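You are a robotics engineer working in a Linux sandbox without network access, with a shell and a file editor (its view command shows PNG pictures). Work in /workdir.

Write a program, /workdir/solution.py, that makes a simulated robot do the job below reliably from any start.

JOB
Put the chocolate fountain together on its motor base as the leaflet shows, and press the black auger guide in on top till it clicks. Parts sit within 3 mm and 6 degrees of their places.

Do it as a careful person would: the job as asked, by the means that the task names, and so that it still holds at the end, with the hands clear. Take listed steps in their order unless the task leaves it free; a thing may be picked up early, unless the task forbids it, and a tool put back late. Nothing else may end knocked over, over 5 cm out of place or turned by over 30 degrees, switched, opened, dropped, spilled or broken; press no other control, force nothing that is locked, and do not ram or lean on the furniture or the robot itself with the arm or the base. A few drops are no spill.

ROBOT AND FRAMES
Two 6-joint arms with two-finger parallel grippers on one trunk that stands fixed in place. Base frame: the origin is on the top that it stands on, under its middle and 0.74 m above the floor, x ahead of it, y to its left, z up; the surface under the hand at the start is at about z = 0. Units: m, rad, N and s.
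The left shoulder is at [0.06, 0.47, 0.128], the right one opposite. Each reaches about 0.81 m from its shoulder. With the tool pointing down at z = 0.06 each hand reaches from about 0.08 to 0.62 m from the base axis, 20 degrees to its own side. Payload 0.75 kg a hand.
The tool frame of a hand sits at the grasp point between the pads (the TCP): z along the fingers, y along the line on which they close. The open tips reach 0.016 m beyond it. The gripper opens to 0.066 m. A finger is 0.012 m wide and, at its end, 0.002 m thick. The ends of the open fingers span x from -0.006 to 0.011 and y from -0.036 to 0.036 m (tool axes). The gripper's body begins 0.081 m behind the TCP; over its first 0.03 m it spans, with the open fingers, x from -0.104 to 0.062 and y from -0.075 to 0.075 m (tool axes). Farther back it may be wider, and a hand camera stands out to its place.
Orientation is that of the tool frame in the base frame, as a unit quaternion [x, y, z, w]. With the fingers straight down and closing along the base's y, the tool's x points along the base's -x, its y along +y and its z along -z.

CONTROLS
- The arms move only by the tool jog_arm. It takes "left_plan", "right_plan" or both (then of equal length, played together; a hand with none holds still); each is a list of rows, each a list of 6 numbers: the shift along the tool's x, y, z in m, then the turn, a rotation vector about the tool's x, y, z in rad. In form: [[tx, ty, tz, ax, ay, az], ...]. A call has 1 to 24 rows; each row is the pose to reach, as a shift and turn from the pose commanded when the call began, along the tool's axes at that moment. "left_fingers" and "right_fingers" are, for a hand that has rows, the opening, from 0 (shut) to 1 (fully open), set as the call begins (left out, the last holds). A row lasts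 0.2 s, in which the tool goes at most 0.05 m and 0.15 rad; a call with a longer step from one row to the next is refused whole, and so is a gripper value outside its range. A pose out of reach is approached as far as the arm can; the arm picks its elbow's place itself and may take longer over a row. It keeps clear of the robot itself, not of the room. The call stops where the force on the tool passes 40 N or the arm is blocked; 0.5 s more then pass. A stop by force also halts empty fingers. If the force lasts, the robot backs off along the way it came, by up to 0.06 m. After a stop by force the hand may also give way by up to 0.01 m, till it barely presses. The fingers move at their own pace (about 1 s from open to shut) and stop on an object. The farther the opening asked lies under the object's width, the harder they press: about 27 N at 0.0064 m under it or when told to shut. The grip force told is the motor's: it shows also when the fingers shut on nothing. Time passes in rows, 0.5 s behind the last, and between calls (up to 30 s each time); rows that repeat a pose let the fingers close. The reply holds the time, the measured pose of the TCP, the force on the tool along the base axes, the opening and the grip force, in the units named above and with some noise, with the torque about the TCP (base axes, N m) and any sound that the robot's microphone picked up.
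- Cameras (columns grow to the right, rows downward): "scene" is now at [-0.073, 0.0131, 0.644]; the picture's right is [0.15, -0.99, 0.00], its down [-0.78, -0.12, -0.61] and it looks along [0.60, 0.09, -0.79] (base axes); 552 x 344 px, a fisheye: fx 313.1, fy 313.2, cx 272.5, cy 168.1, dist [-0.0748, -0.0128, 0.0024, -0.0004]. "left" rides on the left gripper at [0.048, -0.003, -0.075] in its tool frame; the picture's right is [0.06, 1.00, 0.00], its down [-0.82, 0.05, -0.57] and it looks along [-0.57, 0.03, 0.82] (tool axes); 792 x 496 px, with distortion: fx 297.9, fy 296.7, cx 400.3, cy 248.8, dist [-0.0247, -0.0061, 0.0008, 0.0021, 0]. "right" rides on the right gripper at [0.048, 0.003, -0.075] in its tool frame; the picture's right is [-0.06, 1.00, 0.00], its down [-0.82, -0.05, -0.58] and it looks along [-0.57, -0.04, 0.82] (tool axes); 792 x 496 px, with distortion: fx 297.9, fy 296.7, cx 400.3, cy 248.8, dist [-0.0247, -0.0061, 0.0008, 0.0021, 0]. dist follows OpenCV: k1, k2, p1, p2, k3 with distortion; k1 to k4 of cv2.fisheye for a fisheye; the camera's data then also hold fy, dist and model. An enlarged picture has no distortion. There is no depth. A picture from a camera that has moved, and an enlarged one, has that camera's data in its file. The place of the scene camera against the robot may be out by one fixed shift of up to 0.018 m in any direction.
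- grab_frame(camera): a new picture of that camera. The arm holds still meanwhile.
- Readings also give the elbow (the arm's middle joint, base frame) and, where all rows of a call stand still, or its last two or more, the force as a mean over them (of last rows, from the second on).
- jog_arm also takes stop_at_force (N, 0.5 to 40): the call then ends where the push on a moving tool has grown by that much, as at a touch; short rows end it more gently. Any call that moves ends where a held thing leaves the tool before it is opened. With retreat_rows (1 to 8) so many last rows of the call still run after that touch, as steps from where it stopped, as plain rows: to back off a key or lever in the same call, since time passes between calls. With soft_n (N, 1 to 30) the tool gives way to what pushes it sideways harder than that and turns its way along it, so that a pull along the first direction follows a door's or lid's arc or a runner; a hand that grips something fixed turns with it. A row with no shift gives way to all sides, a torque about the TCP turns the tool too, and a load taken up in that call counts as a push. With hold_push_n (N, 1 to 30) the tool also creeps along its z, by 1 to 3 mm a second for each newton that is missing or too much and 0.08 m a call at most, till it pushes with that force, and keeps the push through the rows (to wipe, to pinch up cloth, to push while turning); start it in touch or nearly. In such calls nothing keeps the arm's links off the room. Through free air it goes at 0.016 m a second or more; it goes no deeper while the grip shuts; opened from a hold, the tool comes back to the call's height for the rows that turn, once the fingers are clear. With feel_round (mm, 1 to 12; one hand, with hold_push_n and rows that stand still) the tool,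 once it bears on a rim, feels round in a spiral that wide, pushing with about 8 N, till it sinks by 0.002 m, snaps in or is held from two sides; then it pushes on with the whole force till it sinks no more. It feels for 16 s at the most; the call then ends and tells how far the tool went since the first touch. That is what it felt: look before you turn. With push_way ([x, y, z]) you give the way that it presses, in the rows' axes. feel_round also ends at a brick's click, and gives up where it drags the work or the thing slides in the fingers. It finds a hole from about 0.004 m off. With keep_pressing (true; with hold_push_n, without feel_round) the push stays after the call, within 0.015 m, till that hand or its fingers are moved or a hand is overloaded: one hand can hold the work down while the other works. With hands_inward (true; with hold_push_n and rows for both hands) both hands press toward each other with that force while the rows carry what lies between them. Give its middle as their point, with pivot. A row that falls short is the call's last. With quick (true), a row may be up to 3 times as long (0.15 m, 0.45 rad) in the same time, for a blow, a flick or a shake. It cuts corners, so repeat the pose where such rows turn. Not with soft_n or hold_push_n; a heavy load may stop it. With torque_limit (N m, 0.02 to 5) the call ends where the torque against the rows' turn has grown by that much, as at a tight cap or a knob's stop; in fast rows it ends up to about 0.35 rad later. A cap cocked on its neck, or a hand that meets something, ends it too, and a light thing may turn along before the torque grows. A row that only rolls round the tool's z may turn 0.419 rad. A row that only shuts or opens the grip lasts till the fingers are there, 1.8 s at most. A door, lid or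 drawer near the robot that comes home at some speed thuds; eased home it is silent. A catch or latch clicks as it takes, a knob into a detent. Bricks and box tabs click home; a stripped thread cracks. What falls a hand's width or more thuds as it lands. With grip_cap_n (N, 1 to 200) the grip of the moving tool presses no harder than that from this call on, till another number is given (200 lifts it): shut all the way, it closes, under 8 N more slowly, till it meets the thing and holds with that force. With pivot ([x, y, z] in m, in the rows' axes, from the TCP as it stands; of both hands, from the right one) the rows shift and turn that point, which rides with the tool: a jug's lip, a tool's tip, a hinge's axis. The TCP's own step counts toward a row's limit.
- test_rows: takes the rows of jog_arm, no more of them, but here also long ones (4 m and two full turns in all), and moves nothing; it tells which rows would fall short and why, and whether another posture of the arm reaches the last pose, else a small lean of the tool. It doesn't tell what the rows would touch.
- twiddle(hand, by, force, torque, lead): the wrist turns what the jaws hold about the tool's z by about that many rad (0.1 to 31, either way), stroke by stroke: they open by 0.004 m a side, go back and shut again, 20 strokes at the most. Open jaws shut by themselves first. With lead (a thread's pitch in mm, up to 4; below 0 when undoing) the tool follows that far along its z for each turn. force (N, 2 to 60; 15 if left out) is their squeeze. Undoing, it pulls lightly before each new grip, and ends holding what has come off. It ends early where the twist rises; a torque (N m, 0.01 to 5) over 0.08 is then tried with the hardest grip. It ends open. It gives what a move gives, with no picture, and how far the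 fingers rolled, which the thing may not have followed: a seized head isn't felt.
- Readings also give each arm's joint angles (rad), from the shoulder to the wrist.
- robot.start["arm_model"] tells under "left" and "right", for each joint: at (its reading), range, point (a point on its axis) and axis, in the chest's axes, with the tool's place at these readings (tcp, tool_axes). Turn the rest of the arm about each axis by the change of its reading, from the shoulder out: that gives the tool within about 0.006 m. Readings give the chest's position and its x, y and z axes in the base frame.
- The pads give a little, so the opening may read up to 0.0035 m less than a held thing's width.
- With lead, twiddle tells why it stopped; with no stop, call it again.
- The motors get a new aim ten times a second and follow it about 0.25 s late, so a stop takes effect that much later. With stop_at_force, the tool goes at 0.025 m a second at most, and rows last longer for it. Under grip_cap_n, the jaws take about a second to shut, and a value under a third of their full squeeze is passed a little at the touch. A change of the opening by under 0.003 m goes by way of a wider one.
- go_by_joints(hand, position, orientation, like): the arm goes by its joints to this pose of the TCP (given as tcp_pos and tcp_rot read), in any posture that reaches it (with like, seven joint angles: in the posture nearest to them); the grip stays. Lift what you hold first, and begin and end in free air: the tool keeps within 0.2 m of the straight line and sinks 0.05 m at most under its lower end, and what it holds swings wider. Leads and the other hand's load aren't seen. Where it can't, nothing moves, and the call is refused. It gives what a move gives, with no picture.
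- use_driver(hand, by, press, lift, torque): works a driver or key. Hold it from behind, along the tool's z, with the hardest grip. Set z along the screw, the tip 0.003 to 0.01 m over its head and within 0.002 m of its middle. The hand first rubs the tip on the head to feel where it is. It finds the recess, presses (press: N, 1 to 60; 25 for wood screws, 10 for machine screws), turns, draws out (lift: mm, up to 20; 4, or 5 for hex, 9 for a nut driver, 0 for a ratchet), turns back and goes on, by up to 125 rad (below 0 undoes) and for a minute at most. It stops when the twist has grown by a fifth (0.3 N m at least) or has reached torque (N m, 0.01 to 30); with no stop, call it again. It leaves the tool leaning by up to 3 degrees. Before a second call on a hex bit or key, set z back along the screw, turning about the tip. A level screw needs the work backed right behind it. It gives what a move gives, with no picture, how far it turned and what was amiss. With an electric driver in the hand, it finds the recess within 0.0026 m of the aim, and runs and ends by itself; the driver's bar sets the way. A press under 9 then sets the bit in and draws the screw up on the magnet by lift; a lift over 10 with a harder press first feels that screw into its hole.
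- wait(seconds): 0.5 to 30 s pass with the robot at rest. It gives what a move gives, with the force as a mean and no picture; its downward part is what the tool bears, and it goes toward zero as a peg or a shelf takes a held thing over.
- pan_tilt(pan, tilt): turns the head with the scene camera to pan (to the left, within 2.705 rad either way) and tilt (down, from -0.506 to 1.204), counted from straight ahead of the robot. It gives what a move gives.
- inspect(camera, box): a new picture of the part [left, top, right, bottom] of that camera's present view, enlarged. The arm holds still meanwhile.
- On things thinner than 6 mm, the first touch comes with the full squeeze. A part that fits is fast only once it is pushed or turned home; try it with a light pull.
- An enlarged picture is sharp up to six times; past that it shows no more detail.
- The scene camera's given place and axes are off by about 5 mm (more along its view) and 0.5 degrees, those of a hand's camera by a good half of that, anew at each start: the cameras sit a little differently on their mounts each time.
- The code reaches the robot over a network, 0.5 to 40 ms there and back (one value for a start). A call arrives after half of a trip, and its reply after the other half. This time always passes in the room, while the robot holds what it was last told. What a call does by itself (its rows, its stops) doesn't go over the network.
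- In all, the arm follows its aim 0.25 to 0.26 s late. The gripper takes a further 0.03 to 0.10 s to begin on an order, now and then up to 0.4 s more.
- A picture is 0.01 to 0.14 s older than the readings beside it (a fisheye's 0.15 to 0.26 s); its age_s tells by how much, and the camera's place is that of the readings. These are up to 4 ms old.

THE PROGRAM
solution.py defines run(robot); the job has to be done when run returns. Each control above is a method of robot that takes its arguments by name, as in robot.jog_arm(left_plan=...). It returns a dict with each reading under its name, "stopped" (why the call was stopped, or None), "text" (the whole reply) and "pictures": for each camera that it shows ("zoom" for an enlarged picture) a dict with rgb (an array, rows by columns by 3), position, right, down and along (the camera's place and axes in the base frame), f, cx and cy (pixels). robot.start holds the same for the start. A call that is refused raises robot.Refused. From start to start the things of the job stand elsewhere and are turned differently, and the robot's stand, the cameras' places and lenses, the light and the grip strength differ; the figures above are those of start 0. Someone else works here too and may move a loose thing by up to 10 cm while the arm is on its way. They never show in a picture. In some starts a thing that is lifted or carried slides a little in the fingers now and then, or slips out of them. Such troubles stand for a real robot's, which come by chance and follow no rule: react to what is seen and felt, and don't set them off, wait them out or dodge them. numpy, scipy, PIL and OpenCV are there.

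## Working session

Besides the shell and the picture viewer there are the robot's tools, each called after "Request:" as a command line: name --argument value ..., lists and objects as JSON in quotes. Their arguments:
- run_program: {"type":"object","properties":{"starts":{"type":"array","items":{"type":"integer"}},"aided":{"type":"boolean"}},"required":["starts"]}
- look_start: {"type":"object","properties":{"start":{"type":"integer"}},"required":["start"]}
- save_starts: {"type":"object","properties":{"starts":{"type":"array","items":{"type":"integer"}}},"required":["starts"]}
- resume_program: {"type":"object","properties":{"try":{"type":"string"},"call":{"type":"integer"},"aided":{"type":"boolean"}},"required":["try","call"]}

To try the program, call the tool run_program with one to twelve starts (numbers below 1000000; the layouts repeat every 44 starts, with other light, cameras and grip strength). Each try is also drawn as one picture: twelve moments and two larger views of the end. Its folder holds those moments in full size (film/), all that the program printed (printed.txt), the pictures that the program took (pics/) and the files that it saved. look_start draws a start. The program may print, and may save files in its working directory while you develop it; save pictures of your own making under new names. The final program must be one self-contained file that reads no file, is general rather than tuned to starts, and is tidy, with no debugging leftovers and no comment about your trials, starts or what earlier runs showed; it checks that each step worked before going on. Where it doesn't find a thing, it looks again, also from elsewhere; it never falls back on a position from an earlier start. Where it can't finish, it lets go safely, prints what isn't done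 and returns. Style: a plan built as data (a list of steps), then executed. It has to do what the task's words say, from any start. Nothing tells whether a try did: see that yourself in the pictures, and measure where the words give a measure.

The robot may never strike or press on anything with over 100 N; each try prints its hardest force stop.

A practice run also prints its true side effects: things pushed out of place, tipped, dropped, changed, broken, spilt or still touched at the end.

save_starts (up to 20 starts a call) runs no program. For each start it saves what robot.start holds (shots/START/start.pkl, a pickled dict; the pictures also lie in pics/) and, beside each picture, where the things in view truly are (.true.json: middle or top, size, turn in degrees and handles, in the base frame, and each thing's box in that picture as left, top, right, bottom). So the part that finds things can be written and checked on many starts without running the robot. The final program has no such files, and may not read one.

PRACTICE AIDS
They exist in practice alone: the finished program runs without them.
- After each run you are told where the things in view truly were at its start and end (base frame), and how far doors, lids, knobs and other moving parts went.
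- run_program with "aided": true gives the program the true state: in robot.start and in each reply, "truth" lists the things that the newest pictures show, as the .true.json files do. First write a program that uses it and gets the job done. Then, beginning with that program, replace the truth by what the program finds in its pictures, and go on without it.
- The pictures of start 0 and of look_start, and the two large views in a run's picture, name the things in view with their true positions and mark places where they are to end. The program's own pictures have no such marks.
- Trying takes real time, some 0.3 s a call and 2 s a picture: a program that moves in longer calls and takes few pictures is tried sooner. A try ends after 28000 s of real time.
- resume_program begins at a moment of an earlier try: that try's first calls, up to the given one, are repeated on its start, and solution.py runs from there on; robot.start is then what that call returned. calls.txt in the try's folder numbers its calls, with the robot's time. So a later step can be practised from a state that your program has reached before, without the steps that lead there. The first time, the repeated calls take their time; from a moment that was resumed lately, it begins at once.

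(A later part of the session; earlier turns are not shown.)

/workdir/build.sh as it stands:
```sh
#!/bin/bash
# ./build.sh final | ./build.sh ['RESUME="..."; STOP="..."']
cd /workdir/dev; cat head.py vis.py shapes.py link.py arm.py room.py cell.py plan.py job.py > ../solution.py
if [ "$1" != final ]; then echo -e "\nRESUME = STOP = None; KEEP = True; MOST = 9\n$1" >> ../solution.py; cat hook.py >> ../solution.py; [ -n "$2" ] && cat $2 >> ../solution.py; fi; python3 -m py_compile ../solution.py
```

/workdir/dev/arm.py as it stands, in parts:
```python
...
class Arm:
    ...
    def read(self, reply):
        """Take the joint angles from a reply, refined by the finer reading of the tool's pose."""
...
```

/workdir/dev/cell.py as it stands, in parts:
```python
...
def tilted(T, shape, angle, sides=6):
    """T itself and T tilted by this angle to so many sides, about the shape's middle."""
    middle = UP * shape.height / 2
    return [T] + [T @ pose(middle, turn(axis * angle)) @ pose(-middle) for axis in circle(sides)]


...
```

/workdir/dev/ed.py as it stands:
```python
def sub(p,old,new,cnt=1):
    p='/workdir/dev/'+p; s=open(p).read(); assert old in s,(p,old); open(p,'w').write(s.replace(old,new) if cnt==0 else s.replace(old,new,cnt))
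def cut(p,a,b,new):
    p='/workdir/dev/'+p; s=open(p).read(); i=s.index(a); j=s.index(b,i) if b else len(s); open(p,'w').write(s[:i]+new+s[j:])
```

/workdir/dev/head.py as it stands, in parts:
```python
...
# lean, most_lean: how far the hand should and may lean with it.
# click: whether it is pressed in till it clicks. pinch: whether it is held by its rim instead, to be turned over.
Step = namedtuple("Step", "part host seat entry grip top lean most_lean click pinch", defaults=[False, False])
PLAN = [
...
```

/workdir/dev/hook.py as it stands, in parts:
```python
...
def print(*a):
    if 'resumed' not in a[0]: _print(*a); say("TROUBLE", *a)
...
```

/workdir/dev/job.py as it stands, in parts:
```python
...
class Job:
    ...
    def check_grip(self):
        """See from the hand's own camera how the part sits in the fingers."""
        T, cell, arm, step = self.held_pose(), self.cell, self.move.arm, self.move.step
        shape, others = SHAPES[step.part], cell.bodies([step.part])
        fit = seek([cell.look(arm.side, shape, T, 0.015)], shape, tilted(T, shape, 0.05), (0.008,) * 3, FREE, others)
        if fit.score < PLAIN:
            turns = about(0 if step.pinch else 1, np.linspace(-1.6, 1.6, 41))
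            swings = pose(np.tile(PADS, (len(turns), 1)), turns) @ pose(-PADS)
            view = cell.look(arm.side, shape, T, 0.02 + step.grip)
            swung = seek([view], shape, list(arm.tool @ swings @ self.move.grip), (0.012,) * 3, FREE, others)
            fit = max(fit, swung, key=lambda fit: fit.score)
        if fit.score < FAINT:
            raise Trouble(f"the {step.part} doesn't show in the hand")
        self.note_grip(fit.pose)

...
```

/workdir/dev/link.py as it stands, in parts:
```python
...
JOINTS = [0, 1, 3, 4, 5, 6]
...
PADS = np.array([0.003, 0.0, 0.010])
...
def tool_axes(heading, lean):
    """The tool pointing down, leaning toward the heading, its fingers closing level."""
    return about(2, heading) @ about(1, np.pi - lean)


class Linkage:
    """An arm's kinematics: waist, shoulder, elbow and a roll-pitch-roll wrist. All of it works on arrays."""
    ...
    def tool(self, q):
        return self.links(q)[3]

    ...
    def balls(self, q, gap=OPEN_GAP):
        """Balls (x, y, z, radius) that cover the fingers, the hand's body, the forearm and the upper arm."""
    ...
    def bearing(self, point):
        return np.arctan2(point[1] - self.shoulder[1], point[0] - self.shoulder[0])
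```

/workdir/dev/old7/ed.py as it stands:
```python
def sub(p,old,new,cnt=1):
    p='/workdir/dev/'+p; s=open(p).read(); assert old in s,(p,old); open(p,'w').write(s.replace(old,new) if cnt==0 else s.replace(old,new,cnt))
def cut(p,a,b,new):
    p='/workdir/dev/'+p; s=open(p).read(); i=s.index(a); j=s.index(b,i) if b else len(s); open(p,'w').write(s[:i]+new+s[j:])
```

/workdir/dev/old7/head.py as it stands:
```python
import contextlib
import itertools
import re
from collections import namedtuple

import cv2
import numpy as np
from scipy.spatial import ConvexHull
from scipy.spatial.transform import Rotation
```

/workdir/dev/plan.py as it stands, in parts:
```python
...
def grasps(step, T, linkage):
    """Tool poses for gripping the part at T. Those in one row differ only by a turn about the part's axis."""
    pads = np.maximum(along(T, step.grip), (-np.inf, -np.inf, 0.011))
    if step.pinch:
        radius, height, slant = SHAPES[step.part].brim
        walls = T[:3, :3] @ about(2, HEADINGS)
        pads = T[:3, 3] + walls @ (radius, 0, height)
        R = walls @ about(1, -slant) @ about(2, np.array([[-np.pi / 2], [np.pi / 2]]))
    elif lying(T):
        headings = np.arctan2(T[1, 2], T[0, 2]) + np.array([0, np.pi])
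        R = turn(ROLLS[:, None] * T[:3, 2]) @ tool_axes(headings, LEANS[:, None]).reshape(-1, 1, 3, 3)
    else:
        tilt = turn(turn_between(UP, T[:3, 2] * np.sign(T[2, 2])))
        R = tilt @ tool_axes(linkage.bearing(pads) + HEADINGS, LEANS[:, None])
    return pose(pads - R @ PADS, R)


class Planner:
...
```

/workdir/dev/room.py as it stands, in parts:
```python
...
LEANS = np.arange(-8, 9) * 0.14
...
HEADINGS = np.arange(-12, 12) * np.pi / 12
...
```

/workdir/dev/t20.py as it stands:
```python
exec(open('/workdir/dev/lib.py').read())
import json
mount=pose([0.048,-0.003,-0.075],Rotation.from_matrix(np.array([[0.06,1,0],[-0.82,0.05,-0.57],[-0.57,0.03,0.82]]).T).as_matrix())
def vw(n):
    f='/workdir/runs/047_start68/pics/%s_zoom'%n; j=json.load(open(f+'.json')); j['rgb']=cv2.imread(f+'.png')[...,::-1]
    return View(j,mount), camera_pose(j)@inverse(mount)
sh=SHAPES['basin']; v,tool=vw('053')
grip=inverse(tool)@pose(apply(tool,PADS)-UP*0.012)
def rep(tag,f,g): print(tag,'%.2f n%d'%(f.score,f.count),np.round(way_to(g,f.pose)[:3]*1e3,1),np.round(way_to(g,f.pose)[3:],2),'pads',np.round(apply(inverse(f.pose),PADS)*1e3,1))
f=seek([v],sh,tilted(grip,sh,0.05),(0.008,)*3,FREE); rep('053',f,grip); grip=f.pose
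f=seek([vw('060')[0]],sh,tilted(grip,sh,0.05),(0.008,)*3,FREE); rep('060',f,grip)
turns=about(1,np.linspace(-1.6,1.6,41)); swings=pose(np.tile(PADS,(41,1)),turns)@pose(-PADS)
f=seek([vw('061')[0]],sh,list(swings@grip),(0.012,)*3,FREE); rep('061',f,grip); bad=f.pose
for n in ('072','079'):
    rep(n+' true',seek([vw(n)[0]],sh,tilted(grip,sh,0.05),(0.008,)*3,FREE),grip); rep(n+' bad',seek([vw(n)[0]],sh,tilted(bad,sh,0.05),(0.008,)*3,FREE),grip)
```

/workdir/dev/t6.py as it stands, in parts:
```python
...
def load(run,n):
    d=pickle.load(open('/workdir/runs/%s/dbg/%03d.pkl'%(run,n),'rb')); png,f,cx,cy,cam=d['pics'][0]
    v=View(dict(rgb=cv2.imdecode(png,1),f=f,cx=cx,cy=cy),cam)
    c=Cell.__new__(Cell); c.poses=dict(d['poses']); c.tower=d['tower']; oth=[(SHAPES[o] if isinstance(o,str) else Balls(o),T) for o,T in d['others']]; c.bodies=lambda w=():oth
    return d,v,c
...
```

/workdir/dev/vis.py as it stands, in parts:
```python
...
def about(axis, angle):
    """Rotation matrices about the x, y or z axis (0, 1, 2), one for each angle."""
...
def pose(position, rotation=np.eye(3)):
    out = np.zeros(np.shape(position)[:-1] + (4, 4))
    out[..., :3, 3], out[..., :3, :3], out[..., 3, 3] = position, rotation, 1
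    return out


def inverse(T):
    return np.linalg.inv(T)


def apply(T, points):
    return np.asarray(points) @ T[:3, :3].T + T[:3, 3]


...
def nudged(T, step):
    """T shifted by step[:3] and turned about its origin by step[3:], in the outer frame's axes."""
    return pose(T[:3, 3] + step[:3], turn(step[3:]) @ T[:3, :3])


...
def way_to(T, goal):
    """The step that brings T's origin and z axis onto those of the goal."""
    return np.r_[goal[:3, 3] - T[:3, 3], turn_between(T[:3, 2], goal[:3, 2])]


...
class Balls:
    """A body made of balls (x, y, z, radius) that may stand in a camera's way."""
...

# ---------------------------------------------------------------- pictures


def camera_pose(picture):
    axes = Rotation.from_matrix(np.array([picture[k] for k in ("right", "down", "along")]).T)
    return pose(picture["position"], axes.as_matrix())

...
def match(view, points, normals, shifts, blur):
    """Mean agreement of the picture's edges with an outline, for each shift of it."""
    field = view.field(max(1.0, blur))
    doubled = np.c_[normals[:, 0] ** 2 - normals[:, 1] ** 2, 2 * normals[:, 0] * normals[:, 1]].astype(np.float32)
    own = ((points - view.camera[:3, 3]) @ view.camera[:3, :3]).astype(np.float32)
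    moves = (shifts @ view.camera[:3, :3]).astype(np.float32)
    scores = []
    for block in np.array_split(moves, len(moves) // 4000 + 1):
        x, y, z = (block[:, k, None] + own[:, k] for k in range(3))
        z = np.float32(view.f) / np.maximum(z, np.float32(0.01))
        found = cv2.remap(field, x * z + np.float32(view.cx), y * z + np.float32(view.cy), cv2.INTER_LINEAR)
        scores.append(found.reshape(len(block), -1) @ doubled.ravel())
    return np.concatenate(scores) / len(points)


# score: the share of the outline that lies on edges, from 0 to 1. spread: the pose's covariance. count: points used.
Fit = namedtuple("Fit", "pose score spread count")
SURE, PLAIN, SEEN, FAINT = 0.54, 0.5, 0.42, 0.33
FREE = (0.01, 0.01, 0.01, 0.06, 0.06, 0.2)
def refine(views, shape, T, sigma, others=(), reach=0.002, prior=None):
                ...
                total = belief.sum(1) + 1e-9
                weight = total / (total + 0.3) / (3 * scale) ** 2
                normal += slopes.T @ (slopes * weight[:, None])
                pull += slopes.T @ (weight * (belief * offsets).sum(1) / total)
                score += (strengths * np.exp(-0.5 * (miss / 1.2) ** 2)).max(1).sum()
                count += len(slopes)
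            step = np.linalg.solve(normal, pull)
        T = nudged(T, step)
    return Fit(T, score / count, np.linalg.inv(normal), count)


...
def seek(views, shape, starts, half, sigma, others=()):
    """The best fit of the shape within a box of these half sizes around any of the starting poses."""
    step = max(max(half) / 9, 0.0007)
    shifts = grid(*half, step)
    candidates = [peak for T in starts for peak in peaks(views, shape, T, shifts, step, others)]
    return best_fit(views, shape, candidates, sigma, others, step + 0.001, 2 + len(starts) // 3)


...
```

```bash
cd /workdir/dev; cat link.py | sed -n 1,86p; ls ../shots | head -3; cat > t22.py <<'E'
exec(open('/workdir/dev/t20.py').read().split("f=seek([v]")[0])
import pickle,glob
st=pickle.load(open(sorted(glob.glob('/workdir/shots/*/start.pkl'))[0],'rb'))
L=Linkage(st['arm_model']['left'],np.array(st['chest position']))
q=np.array(st['left_joint angles'])[JOINTS]*L.signs
b=L.balls(q,0.06); b[:,:3]=apply(inverse(L.tool(q)),b[:,:3]); others=[(Balls(b),np.eye(4))]
grip=seek([v],sh,tilted(grip,sh,0.05),(0.008,)*3,FREE,others).pose
V={n:vw(n)[0] for n in ('061','072')}
turns=about(1,np.linspace(-1.6,1.6,41)); swings=pose(np.tile(PADS,(41,1)),turns)@pose(-PADS)
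for a in np.arange(0.72,1.3,0.04):
    T=pose(PADS,about(1,a))@pose(-PADS)@grip
    out=[]
    for n,w in V.items():
        f=seek([w],sh,[T],(0.012,)*3,FREE,others); out.append('%s %.2f n%d turn %.2f'%(n,f.score,f.count,np.linalg.norm(way_to(grip,f.pose)[3:])))
    print('%.2f'%a,*out,sep='  |  ')
rng=np.random.default_rng(0)
for k in range(12):
    g=nudged(grip,rng.normal(size=6)*[.001,.001,.001,.02,.02,.02])
    f=seek([V['061']],sh,list(swings@g),(0.012,)*3,FREE,others); print('%.2f n%d turn %.2f'%(f.score,f.count,np.linalg.norm(way_to(grip,f.pose)[3:])))
E
python3 t22.py
```

```text
# ---------------------------------------------------------------- arms

JOINTS = [0, 1, 3, 4, 5, 6]
OPEN_GAP = 0.066
LEAST_KNEE, LEAST_WRIST_BEND = 0.38, 0.22
PADS = np.array([0.003, 0.0, 0.010])
FINGER_BALLS = np.array([(3, 3, 9, 6), (3, 5, -3, 9), (3, 8, -20, 13), (-10, 12, -42, 13), (15, 12, -42, 13),
                         (-15, 14, -63, 15), (20, 14, -63, 15)]) / 1000
BODY_BALLS = np.array([(49, 0, -78, 15), (-85, -12, -122, 32), (-85, 12, -122, 32), (0, 0, -145, 36), (0, 0, -200, 40)]
                      + [(x, y, -100, 23) for x in (-13, 13) for y in (-58, -20, 20, 58)]) / 1000
FINGERS = slice(0, 2 * len(FINGER_BALLS))
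HAND = slice(0, FINGERS.stop + len(BODY_BALLS))
UPPER_ARM = slice(-5, None)


def tool_axes(heading, lean):
    """The tool pointing down, leaning toward the heading, its fingers closing level."""
    return about(2, heading) @ about(1, np.pi - lean)


class Linkage:
    """An arm's kinematics: waist, shoulder, elbow and a roll-pitch-roll wrist. All of it works on arrays."""

    def __init__(self, model, chest):
        points = np.array(model["point"])
        self.shoulder = points[1] + chest
        self.signs = np.ones(6)
        self.signs[[0, 3, 5]] = np.sign(model["axis"][0][2])
        upper = points[3] - points[1]
        self.upper = np.linalg.norm(upper)
        self.fore = np.linalg.norm(points[5] - points[3])
        self.hand = np.linalg.norm(model["tcp"] - points[5])
        waist = self.signs[0] * model["at"][0]
        self.bend = np.arctan2(upper[:2] @ (np.cos(waist), np.sin(waist)), upper[2]) - model["at"][1]
        self.limits = np.array(model["range"])[JOINTS].T + [[0.12], [-0.12]]
        self.limits[0, [2, 4]] = self.bend + LEAST_KNEE, LEAST_WRIST_BEND

    def links(self, q):
        """The upper arm's corner, the elbow, the wrist and the tool's pose."""
        q = np.moveaxis(q, -1, 0)
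        waist = about(2, q[0])
        corner = self.shoulder + waist @ about(1, q[1]) @ UP * self.upper * np.cos(self.bend)
        elbow = self.shoulder + waist @ about(1, q[1] + self.bend) @ UP * self.upper
        forearm = waist @ about(1, q[1] + q[2])
        wrist = elbow + forearm @ UP * self.fore
        R = forearm @ about(2, q[3]) @ about(1, q[4]) @ about(2, q[5])
        return corner, elbow, wrist, pose(wrist + R @ UP * self.hand, R)

    def tool(self, q):
        return self.links(q)[3]

    def solve(self, T):
        """Joint angles for tool poses; NaN where out of reach."""
        x, y, z = np.moveaxis(T[..., :3, 3] - T[..., :3, 2] * self.hand - self.shoulder, -1, 0)
        cosine = (x * x + y * y + z * z - self.upper ** 2 - self.fore ** 2) / (2 * self.upper * self.fore)
        knee = np.arccos(np.where(abs(cosine) < 1, cosine, np.nan))
        rise = np.arctan2(np.hypot(x, y), z) - np.arctan2(self.fore * np.sin(knee), self.upper + self.fore * cosine)
        waist = np.arctan2(y, x)
        W = about(1, -rise - knee) @ about(2, -waist) @ T[..., :3, :3]
        roll = np.arctan2(W[..., 1, 2], W[..., 0, 2])
        W = about(2, -roll) @ W
        return np.stack([waist, rise - self.bend, knee + self.bend, roll, np.arctan2(W[..., 0, 2], W[..., 2, 2]),
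                         np.arctan2(W[..., 1, 0], W[..., 1, 1])], -1)

    def jacobian(self, q, point=(0, 0, 0)):
        """How a point of the tool shifts and turns with each joint."""
        T, moved = self.tool(q), self.tool(q + 1e-5 * np.eye(6))
        shifts = (moved - T)[:, :3] @ np.r_[point, 1]
        return np.c_[shifts, rotation_vector(moved[:, :3, :3] @ T[:3, :3].T)].T * 1e5

    def balls(self, q, gap=OPEN_GAP):
        """Balls (x, y, z, radius) that cover the fingers, the hand's body, the forearm and the upper arm."""
        corner, elbow, wrist, T = self.links(q)
        finger = FINGER_BALLS + (0, gap / 2, 0, 0)
        hand = np.vstack([finger, finger * (1, -1, 1, 1), BODY_BALLS])
        centres = [hand[:, :3] @ np.swapaxes(T[..., :3, :3], -1, -2) + T[..., None, :3, 3]]
        for low, high in ((wrist, elbow), (self.shoulder + 0 * corner, corner)):
            centres.append(low[..., None, :] + np.linspace(0.2, 1, 5)[:, None] * (high - low)[..., None, :])
        centres = np.concatenate(centres, -2)
        radii = np.broadcast_to(np.r_[hand[:, 3], [0.035] * 10][:, None], centres.shape[:-1] + (1,))
        return np.concatenate([centres, radii], -1)

    def bearing(self, point):
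        return np.arctan2(point[1] - self.shoulder[1], point[0] - self.shoulder[0])
0
1
10
0.72  |  061 0.00 n0 turn 0.72  |  072 0.00 n0 turn 0.72
0.76  |  061 0.00 n0 turn 0.76  |  072 0.00 n0 turn 0.76
0.80  |  061 0.00 n0 turn 0.80  |  072 0.00 n0 turn 0.80
0.84  |  061 0.00 n0 turn 0.84  |  072 0.00 n0 turn 0.84
0.88  |  061 0.07 n8 turn 0.88  |  072 0.00 n0 turn 0.88
0.92  |  061 0.08 n10 turn 0.92  |  072 0.10 n8 turn 0.92
0.96  |  061 0.07 n10 turn 0.96  |  072 0.09 n10 turn 0.96
1.00  |  061 0.15 n17 turn 1.00  |  072 0.06 n10 turn 1.00
1.04  |  061 0.18 n20 turn 1.04  |  072 0.06 n14 turn 1.04
1.08  |  061 0.52 n8 turn 1.08  |  072 0.08 n23 turn 1.09
1.12  |  061 0.32 n10 turn 1.12  |  072 0.07 n36 turn 1.13
1.16  |  061 0.30 n15 turn 1.16  |  072 0.25 n25 turn 1.17
1.20  |  061 0.26 n17 turn 1.20  |  072 0.16 n32 turn 1.19
1.24  |  061 0.26 n20 turn 1.24  |  072 0.18 n33 turn 1.23
1.28  |  061 0.22 n23 turn 1.28  |  072 0.27 n30 turn 1.27
0.45 n350 turn 0.00
0.45 n347 turn 0.00
0.44 n352 turn 0.00
0.45 n352 turn 0.00
0.44 n352 turn 0.00
0.45 n349 turn 0.00
0.51 n8 turn 1.09
0.45 n350 turn 0.00
0.45 n349 turn 0.00
0.45 n350 turn 0.00
0.45 n351 turn 0.00
0.45 n353 turn 0.00
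```

```bash
cd /workdir/dev; mkdir -p old9; python3 - <<'E'
exec(open('ed.py').read())
sub('vis.py',"""    return np.concatenate(scores) / len(points)

""","""    return np.concatenate(scores) / max(len(points), FEWEST)

""")
sub('vis.py',"""    return Fit(T, score / count, np.linalg.inv(normal), count)""","""    return Fit(T, score / max(count, FEWEST), np.linalg.inv(normal), count)""")
sub('vis.py',"""# ---------------------------------------------------------------- pictures

""","""# ---------------------------------------------------------------- pictures

# An outline with fewer points than this in view may lie on edges by chance, and counts for less.
FEWEST = 30

""")
sub('job.py',"""            fit = max(fit, swung, key=lambda fit: fit.score)
""","""            if swung.score > max(fit.score + 0.1, SEEN):
                fit = swung
""")
E
python3 t22.py | tail -12 | tr '\n' ';'; echo; cd ../runs; python3 - <<'E'
import glob,re
for f in sorted(glob.glob('0[34]*/dbg.txt')):
    L=open(f).read().split('\n')
    for i,l in enumerate(L):
        if 'move auger ' in l and 'guide' not in l:
            seg=L[i:i+60]; 
            k=next((j for j,x in enumerate(seg) if 'fingers' in x and ' 0.000' in x),None)
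            if k is None: continue
            pads=next((x for x in seg[k:k+8] if 'pads at' in x or 'TROUBLE' in x),'')
            print(f.split('/')[0], l.split('lean')[1], seg[k].split('gap')[1], pads[6:70])
E
```

```text
0.45 n350 turn 0.00;0.45 n347 turn 0.00;0.44 n352 turn 0.00;0.45 n352 turn 0.00;0.44 n352 turn 0.00;0.45 n349 turn 0.00;0.45 n346 turn 0.00;0.45 n350 turn 0.00;0.45 n349 turn 0.00;0.45 n350 turn 0.00;0.45 n351 turn 0.00;0.45 n353 turn 0.00;
030_start0  64  [8.5] ROUBLE Trouble: dropped.
030_start0  64  [8.5]  pads at [0.0 -0.7 134.0] up 0.999
031_start0  64  [4.8] ROUBLE Trouble: dropped.
031_start1  56  [8.5]  pads at [0.5 0.1 130.9] up 1.000
031_start12  32  [4.8]  pads at [-0.7 4.2 135.0] up 1.000
031_start18  24  [8.1]  pads at [2.5 -0.1 133.8] up 1.000
031_start2  56  [8.7] ROUBLE Trouble: dropped.
031_start2  82  [8.4]  pads at [-1.3 -1.7 135.3] up 0.004
031_start21  56  [8.4] ROUBLE Trouble: dropped.
031_start21  56  [8.5]  pads at [0.9 -1.0 132.2] up 1.000
031_start3  48  [8.3]  pads at [0.0 -0.1 133.9] up 1.000
031_start9  40  [4.7]  pads at [0.6 -0.9 135.5] up 1.000
031_start9  98  [8.6]  pads at [-0.2 -2.0 132.6] up 0.008
031_start9  90  [8.6]  pads at [0.9 -2.2 135.0] up 0.005
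034_start44  64  [8.1]  pads at [-1.0 -0.6 133.4] up 1.000
034_start45  56  [8.4] pads at [1.0 0.4 133.5] up 1.000
034_start46  56  [8.3]  pads at [-0.4 -0.4 133.7] up 1.000
034_start47  48  [8.4]  pads at [0.7 0.1 133.8] up 1.000
034_start48  40  [8.5] pads at [-0.1 -0.2 131.3] up 1.000
034_start49  56  [8.3]  pads at [1.1 -0.1 134.6] up 1.000
034_start50  32  [8.2] pads at [-0.1 -0.3 133.7] up 1.000
034_start51  32  [4.3] pads at [-0.3 4.0 133.3] up 0.999
046_start52  40  [8.5] pads at [2.1 -0.3 134.3] up 1.000
046_start53  40  [4.5]  pads at [0.8 -1.4 135.4] up 1.000
046_start54  32  [8.4] pads at [1.3 -0.1 133.2] up 1.000
046_start55  48  [8.6] pads at [-0.1 -0.8 133.8] up 1.000
046_start56  40  [8.2]  pads at [-0.2 -0.6 133.7] up 1.000
046_start57  32  [8.3] pads at [1.3 -0.4 133.7] up 1.000
046_start58  32  [4.6] pads at [-0.5 -1.8 134.6] up 1.000
046_start59  32  [4.2] pads at [-3.6 -2.4 134.9] up 0.999
046_start60  40  [0.0] ROUBLE Trouble: the fingers missed the auger.
046_start60  40  [8.1]  pads at [-0.1 -0.7 133.2] up 1.000
046_start61  40  [8.3] pads at [0.2 -0.6 133.4] up 1.000
046_start62  24  [4.6] pads at [-2.9 -6.6 132.8] up 0.999
046_start63  48  [8.3] pads at [-1.7 -0.2 133.4] up 1.000
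048_start73  48  [8.5]  pads at [0.9 -0.1 131.3] up 1.000
```

```bash
cd /workdir/runs; grep -n -A34 -m1 'move auger ' 046_start60/dbg.txt | cut -c1-170; grep -n -A26 -m1 'move auger ' 046_start62/dbg.txt | cut -c1-170 | tail -16;
```

```text
106:c120 move auger 0.58 left [-0.20 -0.77 2.40 -0.64 1.20 1.19] [-1.03 0.12 1.41 0.12 0.92 -0.18] [0 0 60] lean 40
107-c121   left travel miss [1.5 0.3 -0.9 1.8 6.8] F [3.7 1.0 1.7] gap [66.0]
108-c122   aim_at gauge moved [-0.6 0.5 -0.1] F [3.7 1.0 1.7] [0.9 -1.6 1.9] dt 0.8
109-c124   gauge 3 [1.7 2.0 5.4 6.0 3.4 1.0] q [-0.19 -0.78 2.40 -0.66 1.18 1.20] lead [-1.8 -3.9 -12.6 -4.1 -1.6 -3.9]
110-c126 #70 look_before_grip auger score 0.74 n206 moved [-8.4 -3.8 -2.4 -1.2 24.0]
111-c127   fingers left 0.036 gap [36.0]
112-c128   left bring miss [-0.3 2.0 -3.7 8.1 10.6] F [0.7 0.0 3.3] gap [36.0]
113-c130 #71 look_before_grip auger score 0.74 n301 moved [-0.1 -0.1 0.6 1.4 0.1]
114-c131   left approach miss [0.4 -0.1 -0.2 2.1 -2.4] F [0.6 1.7 2.0] gap [36.0]
115-c133 #72 look_before_grip auger score 0.74 n389 moved [-0.1 -0.1 -0.1 -0.6 -0.2]
116-c134 MOVED auger [0.234, 0.311, 0.083] [0.236, 0.306, 0.084] tilt 5
117-c134   fingers left 0.000 gap [0.0]
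118-c134 TROUBLE Trouble: the fingers missed the auger.
119-c134 ===== again state_134 real 382s cpu 17s {'left': '[1 3 2 8 19 22]', 'right': '[-3 4 3 -11 -22 -3]'}
120-c136 MOVED auger [0.236, 0.306, 0.084] [0.234, 0.312, 0.083] tilt 0
121-c136   left rise miss [0.2 -2.3 2.9 -9.2 -6.1] F [0.3 -0.1 -4.1] gap [0.0]
122-c137   left travel miss [-0.9 1.9 -1.5 4.0 0.4] F [-4.2 -0.8 -3.8] gap [0.0]
123-c138   fingers left 0.066 gap [66.0]
124-c139 #73 follow_tower Stack score 0.63 n820 moved [0.1 0.0 0.1 2.9 0.3]
125-c140 #74 confirm medium tier score 0.76 n293 moved [-0.2 0.1 -2.6 1.0 3.0] at [431 -126 14] tilt 0
126-c140 #75 confirm medium tier score 0.29 n229 moved [-2.6 0.7 0.5 -0.1 -0.8] at [429 -125 17] tilt 180
127-c141 #76 confirm auger stand score 0.87 n132 moved [-0.0 -0.1 -1.1 -0.0 0.5] at [231 310 5] tilt 0
128-c142 #77 confirm crown score 0.84 n420 moved [0.0 0.0 -0.9 -0.2 2.0] at [195 35 10] tilt 0
129-c142 #78 confirm crown score 0.40 n390 moved [0.9 -0.1 -1.7 -0.7 1.0] at [196 35 9] tilt 180
130-c143 #79 confirm large tier score 0.79 n332 moved [0.0 -0.0 -3.2 1.0 2.7] at [416 -288 13] tilt 0
131-c143 #80 confirm large tier score 0.23 n264 moved [-2.5 1.3 0.0 0.1 0.5] at [414 -287 17] tilt 180
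132-c144 #81 confirm column score 0.75 n711 moved [0.7 0.5 -0.6 3.3 3.4] at [229 180 73] tilt 0
133-c145 #82 confirm small tier score 0.95 n294 moved [0.0 -0.0 -0.9 -0.8 2.6] at [121 -276 16] tilt 0
134-c145 #83 confirm small tier score 0.32 n234 moved [4.5 -6.3 1.8 -1.2 -0.9] at [125 -282 18] tilt 180
135-c146 #84 confirm auger guide score 0.71 n163 moved [-0.0 0.0 1.1 0.1 0.3] at [126 127 18] tilt 0
136-c146 #85 confirm auger guide score 0.49 n152 moved [-4.1 -2.8 -1.7 -0.3 0.3] at [122 124 15] tilt 180
137-c147 #86 confirm auger score 0.75 n341 moved [2.1 3.5 0.1 2.0 5.5] at [231 309 83] tilt 0
138-c148 #87 follow_tower Stack score 0.63 n820 moved [-0.1 0.0 0.1 3.2 0.7]
139-c150 #88 train_on_tower Stack score 0.65 n701 moved [0.2 -1.5 -0.4 2.1 -0.2]
140-c151 #89 train_on_tower Stack score 0.62 n841 moved [0.0 1.4 -0.5 1.2 0.0]
81-c93   left pick miss [0.5 -1.7 -2.5 -11.3 -1.7] F [-1.6 2.6 -3.4] gap [4.6]
82-c95 #48 check_grip auger score 0.72 n349 moved [0.4 -1.8 0.9 28.6 31.7]
83-c95   pads at [-2.9 -6.6 132.8] up 0.999
84-c96   left travel miss [-3.7 0.3 8.2 -9.7 -10.9] F [-4.2 7.4 -4.0] gap [4.6]
85-c97   aim_at gauge moved [0.1 -0.1 0.2] F [-4.2 7.4 -4.0] [-2.7 4.1 -2.6] dt 0.7
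86-c101   gauge 5 [5.0 9.9 7.5 2.1 2.0 2.7] q [-1.11 0.19 1.23 -0.06 1.32 0.10] lead [-2.4 -18.2 -9.7 2.5 -3.4 -4.1]
87-c103 #49 check_grip auger score 0.58 n341 moved [-0.1 0.2 0.0 -2.2 2.8]
88-c103   pads at [-2.3 -6.5 132.8] up 0.998
89-c107 #51 sight auger score 0.55 n889 moved [-2.2 1.4 0.5 2.4 1.0] sd [0.5 0.5 0.8] SEAT [1.5 2.8 54.9 59.9 19.5] ERR [-0.1 -0.4 -0.2] tilt 4 A [-0.3 0.3 0.0] [-0.4 3.1
90-c108   left bring miss [0.3 -0.3 0.3 0.2 -0.5] F [2.9 -8.9 3.6] gap [4.6]
91-c109   left bring miss [0.1 -0.0 -2.0 3.8 1.6] F [3.5 -6.6 1.9] gap [4.6]
92-c110   left land miss [-0.5 -0.6 0.4 -4.7 0.3] F [5.3 -7.1 2.1] gap [4.6]
93-c111   left land miss [0.1 0.1 0.7 2.3 1.1] F [3.9 -7.7 1.0] gap [4.6]
94-c115 #53 sight auger score 0.60 n1050 moved [0.0 -0.5 0.2 0.3 -0.1] sd [0.4 0.4 0.7] SEAT [0.2 -0.7 21.6 -1.5 -2.1] ERR [0.0 -0.6 0.6] tilt 0 A [0.2 0.4 -0.4] [-0.4 3.
95-c117   aim_at press moved [-0.1 -0.0 0.0] F [2.3 -4.1 8.2] [-0.8 1.9 -1.6] dt 0.8
96-c117   press (7, 3.6)  F [-0.8 1.9 -1.6] gap [4.6] z 217.2
```

```bash
cd /workdir; grep -H 'Step("auger",' dev/old*/head.py dev/old*/*.py runs/03[0-9]*/solution.py runs/04*/solution.py 2>/dev/null | sed 's/_start[0-9]*//' | sort -u | cut -c1-150; sed -n 1,114p dev/room.py
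```

```text
dev/old5/job.py:    Step("auger", BASE, 0.0740, 0.022, 0.1345, 0.7, 1.15),
dev/old6/plan.py:    Step("auger", BASE, 0.0740, 0.022, 0.1345, 0.1440, 0.7, 1.15),
dev/old7/plan.py:    Step("auger", BASE, 0.0740, 0.022, 0.1345, 0.1440, 0.7, 1.15),
dev/old8/head.py:    Step("auger", BASE, 0.0740, 0.022, 0.1345, 0.1440, 0.7, 1.15),
dev/old8/solution_047.py:    Step("auger", BASE, 0.0740, 0.022, 0.1345, 0.1440, 0.7, 1.15),
runs/030/solution.py:    Step("auger", BASE, 0.0740, 0.022, 0.1345, 0.1440, 0.7, 1.15),
runs/031/solution.py:    Step("auger", BASE, 0.0740, 0.022, 0.1345, 0.1440, 0.7, 1.15),
runs/032/solution.py:    Step("auger", BASE, 0.0740, 0.022, 0.1345, 0.1440, 0.7, 1.15),
runs/033/solution.py:    Step("auger", BASE, 0.0740, 0.022, 0.1345, 0.1440, 0.7, 1.15),
runs/034/solution.py:    Step("auger", BASE, 0.0740, 0.022, 0.1345, 0.1440, 0.7, 1.15),
runs/035/solution.py:    Step("auger", BASE, 0.0740, 0.022, 0.1345, 0.1440, 0.7, 1.15),
runs/036/solution.py:    Step("auger", BASE, 0.0740, 0.022, 0.1345, 0.1440, 0.7, 1.15),
runs/037/solution.py:    Step("auger", BASE, 0.0740, 0.022, 0.1345, 0.1440, 0.7, 1.15),
runs/038/solution.py:    Step("auger", BASE, 0.0740, 0.022, 0.1345, 0.1440, 0.7, 1.15),
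runs/039/solution.py:    Step("auger", BASE, 0.0740, 0.022, 0.1345, 0.1440, 0.7, 1.15),
runs/044/solution.py:    Step("auger", BASE, 0.0740, 0.022, 0.1345, 0.1440, 0.7, 1.15),
runs/045/solution.py:    Step("auger", BASE, 0.0740, 0.022, 0.1345, 0.1440, 0.7, 1.15),
runs/046/solution.py:    Step("auger", BASE, 0.0740, 0.022, 0.1345, 0.1440, 0.7, 1.15),
runs/047/solution.py:    Step("auger", BASE, 0.0740, 0.022, 0.1345, 0.1440, 0.7, 1.15),
runs/048/solution.py:    Step("auger", BASE, 0.0740, 0.022, 0.1345, 0.1440, 0.7, 1.15),


# ---------------------------------------------------------------- keeping clear

LEANS = np.arange(-8, 9) * 0.14
ROLLS = np.arange(-2, 3) * 0.2
HEADINGS = np.arange(-12, 12) * np.pi / 12
CLUTTER_HEIGHT = 0.065
SIDE_LIMIT = 0.575


class Room:
    """What an arm has to keep clear of: upright cylinders, the other arm, and whatever surrounds the work area."""

    def __init__(self, cylinders, fence, other_arm):
        self.cylinders = np.array(cylinders, float)
        self.fence = fence
        self.other_arm = other_arm

    def beyond(self, points):
        """How far the points lie outside the work area, and how far of that is away from the robot."""
        outside = points[..., :2] @ self.fence[:, :2].T + self.fence[:, 2]
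        return outside.max(-1), outside[..., self.fence[:, 0] > 0.7].max(-1, initial=-1)

    def gaps(self, points, width=0.0, skip=None):
        """The distance from points, or level discs of this radius, to the nearest thing."""
        x, y, z = np.moveaxis(points[..., None, :3], -1, 0)
        cx, cy, radius, top = self.cylinders.T
        gaps = np.hypot(np.maximum(np.hypot(x - cx, y - cy) - radius - width, 0), np.maximum(z - top, 0))
        if skip is not None:
            gaps = np.where(skip, 1.0, gaps)
        outside, ahead = self.beyond(points)
        clutter = np.clip(CLUTTER_HEIGHT + 1.5 * (ahead + width - 0.02), CLUTTER_HEIGHT, 0.27)
        around = np.hypot(np.maximum(0.04 - outside - width, 0), np.maximum(points[..., 2] - clutter, 0))
        return np.min([gaps.min(-1), around, SIDE_LIMIT - abs(points[..., 1]) - width], axis=0)

    def clearances(self, linkage, q, gap=OPEN_GAP):
        """The room around each of the arm's balls. The fingers may touch what stands in line with the pads."""
        balls = linkage.balls(q, gap)
        pads = linkage.tool(q)[..., :2, :] @ np.r_[PADS, 1]
        skip = np.zeros(balls.shape[:-1] + (len(self.cylinders),), bool)
        skip[..., FINGERS, :] = np.linalg.norm(pads[..., None, None, :] - self.cylinders[:, :2], axis=-1) < 0.012
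        skip[..., UPPER_ARM, :] = np.linalg.norm(self.cylinders[:, :2] - linkage.shoulder[:2], axis=1) < 0.03
        room = np.minimum(self.gaps(balls, skip=skip), balls[..., 2] + 0.005)
        room[..., HAND] = np.minimum(room[..., HAND], ball_gaps(balls[..., HAND, :], balls[..., UPPER_ARM, :]) - 0.01)
        return np.minimum(room, ball_gaps(balls, self.other_arm) - 0.01) - balls[..., 3]

    def postures(self, linkage, tools, way, gap, sights=()):
        """The cost of coming down onto each of the tool poses by way of these shifts, and the joints at their start.

        sights: pairs of points and an eye from which the arm shouldn't hide them."""
        shifts = divided([*way, np.zeros(3)], [2] * len(way))
        q, (low, high) = linkage.solve(pose(shifts) @ tools[..., None, :, :]), linkage.limits
        usable = ((q > low) & (q < high)).all((-2, -1)) & (abs(np.diff(q, axis=-2)).max((-2, -1)) < 0.7)
        cost, good = np.full(usable.shape, np.inf), q[usable]
        if len(good):
            room = self.clearances(linkage, good, gap).min((1, 2))
            _, _, elbow, _, wrist, _ = good.min(1).T
            cost[usable] = (0.4 * good[:, -1, 3] ** 2 + 0.2 * good[:, -1, 5] ** 2
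                            + shortfall(wrist, 0.5) + shortfall(elbow - linkage.bend, 0.75)
                            + np.where(room > 0.004, 1.5 * shortfall(room, 0.025), np.inf))
            for points, eye in sights:
                cost[usable] += 2 * Balls(linkage.balls(good[:, -1], gap / 2)).hides(points, eye).mean(1) ** 2
        return cost, q[..., 0, :]

    def route(self, linkage, start, goal, gap=OPEN_GAP, load=None):
        """The shortest clear joint path among some simple ones. load: the held part's frame and shape."""
        def room(q):
            around = self.clearances(linkage, q, gap)
            if load is None:
                return around
            T, shape = linkage.tool(q) @ load[0], load[1]
            axis = T[:, None, :3, 3] + T[:, None, :3, 2] * np.linspace(0, shape.height, 3)[:, None]
            below = axis - UP * shape.radius * np.hypot(T[:, 0, 2], T[:, 1, 2])[:, None, None]
            others = ball_gaps(axis, self.other_arm), ball_gaps(axis, linkage.balls(q)[:, UPPER_ARM])
            return np.c_[around, self.gaps(below, shape.radius), below[..., 2], np.minimum(*others) - shape.radius,
                         0.1 * (T[:, 2, 2] - 0.5)]

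        def lifted(q, shoulder, elbow):
            pitch = q[4] + (q[1] + q[2] - shoulder - elbow) * np.cos(q[3])
            return np.clip([q[0], shoulder, elbow, q[3], pitch, q[5]], *linkage.limits)

        def length(path):
            return (abs(np.diff(path, axis=0)) * (1, 1, 1, 0.5, 0.5, 0.5)).max(1).sum()

        def clear(path):
            legs = (np.linspace(a, b, int(length([a, b]) / 0.04) + 2) for a, b in zip(path, path[1:]))
            return all((room(leg) >= needed).all() for leg in legs)

        needed = np.minimum(room(np.array([start, goal])).min(0) - 0.003, 0.025)
        paths = [[start, goal]]
        for shoulder, elbow in itertools.product(np.arange(-0.8, 0.81, 0.16), np.arange(0.8, 2.41, 0.2)):
            first, middle, last = (lifted(q, shoulder, elbow) for q in (start, (start + goal) / 2, goal))
            paths += [[start, *stops, goal] for stops in ([first], [middle], [last], [first, last])]
        path = next(filter(clear, sorted(paths, key=length)), None)
        if path is None:
            chance = np.random.default_rng(0)
            stops = start + chance.random((1500, 1)) * (goal - start) + chance.normal(0, 0.4, (1500, 6))
            stops = np.clip(stops, *linkage.limits)
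            stops = stops[(room(stops) >= needed).all(1)][:150]
            firsts, lasts = ([q for q in stops if clear([end, q])] for end in (start, goal))
            paths = [[start, first, last, goal] for first in firsts for last in lasts]
            path = next(filter(clear, sorted(paths, key=length)[:200]), None)
        return path and path[1:]


def ball_gaps(points, balls):
    """The distance from each point to the surface of the nearest ball."""
    apart = np.linalg.norm(points[..., :, None, :3] - balls[..., None, :, :3], axis=-1)
    return (apart - balls[..., None, :, 3]).min(-1)


def shortfall(value, wanted):
    return np.maximum(0, 1 - value / wanted) ** 2
```

```bash
cd /workdir/dev; python3 - <<'E'
exec(open('ed.py').read())
sub('head.py','''# click: whether it is pressed in till it clicks. pinch: whether it is held by its rim instead, to be turned over.
Step = namedtuple("Step", "part host seat entry grip top lean most_lean click pinch", defaults=[False, False])''',
'''# stepped: whether it is thicker just below its hold, so that only the fingers' lowest corners bear on it.
# click: whether it is pressed in till it clicks. pinch: whether it is held by its rim instead, to be turned over.
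Step = namedtuple("Step", "part host seat entry grip top lean most_lean stepped click pinch", defaults=[False] * 3)''')
sub('head.py','0.1345, 0.1440, 0.7, 1.15),','0.1345, 0.1440, 0.7, 1.15, stepped=True),')
sub('link.py','PADS = np.array([0.003, 0.0, 0.010])','PADS, PAD_CORNERS = np.array([0.003, 0.0, 0.010]), np.array([0.009, 0.0, 0.014])')
sub('plan.py','''        R = tilt @ tool_axes(linkage.bearing(pads) + HEADINGS, LEANS[:, None])
''','''        R = tilt @ tool_axes(linkage.bearing(pads) + HEADINGS, LEANS[:, None])
        if step.stepped:
            pads = pads - R @ (PAD_CORNERS - PADS) * (1, 1, 0)
''')
E
cd ..; ./build.sh 'MOST=4' && cat sum.py
```

```text
#!/usr/bin/env python3
import sys,glob,re
pre=sys.argv[1] if len(sys.argv)>1 else sorted(glob.glob('/workdir/runs/*'))[-1].split('/')[-1][:3]
dirs=[d for d in sorted(glob.glob('/workdir/runs/*')) if d.split('/')[-1][:3]>=pre and (len(sys.argv)<3 or d.split('/')[-1][:3]<=sys.argv[2])]
for d in dirs:
    try: L=open(d+'/dbg.txt').read().split('\n')
    except OSError: continue
    out=[]; notes=[]; cur=None
    for l in L:
        if '=====' in l:
            m=re.match(r'c(\d+) ===== (.*) state',l); cur=dict(n=m[2].split()[-1][:5] if 'tier' not in m[2] else m[2][:5],c=int(m[1]),p=0,f=0,seat='',side='',low=1); out.append(cur)
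        elif cur:
            if ' move ' in l: cur['side']+='L' if ' left ' in l else 'R'
            if re.search(r'press \([47],',l): cur['p']+=1; cur['f']+='feel' in l
            m=re.search(r'(sight|check_grip|look_before_grip|see_on_tower) .* score ([\d.]+)',l)
            if m: cur['low']=min(cur['low'],float(m[2]))
            m=re.search(r'see_on_tower .*SEAT \[(\S+) (\S+) (\S+) (\S+) (\S+)\]',l)
            if m: v=[float(x) for x in m.groups()]; cur['seat']='%.1f/%.1f/%.0f'%((v[0]**2+v[1]**2)**.5,v[2],(v[3]**2+v[4]**2)**.5)
        if any(w in l for w in ('TROUBLE','Traceback','TEXT','END','MOVED')) or ('STOPPED' in l and 'sank and bears' not in l): notes.append(l[:260])
    print(d.split('/')[-1],' | '.join(f"{c['n']} {c['side']} p{c['p']}{'f%d'%c['f'] if c['f'] else ''} {c['low']:.2f} {c['seat']}" for c in out))
    for n in notes: print('     ',n)
```

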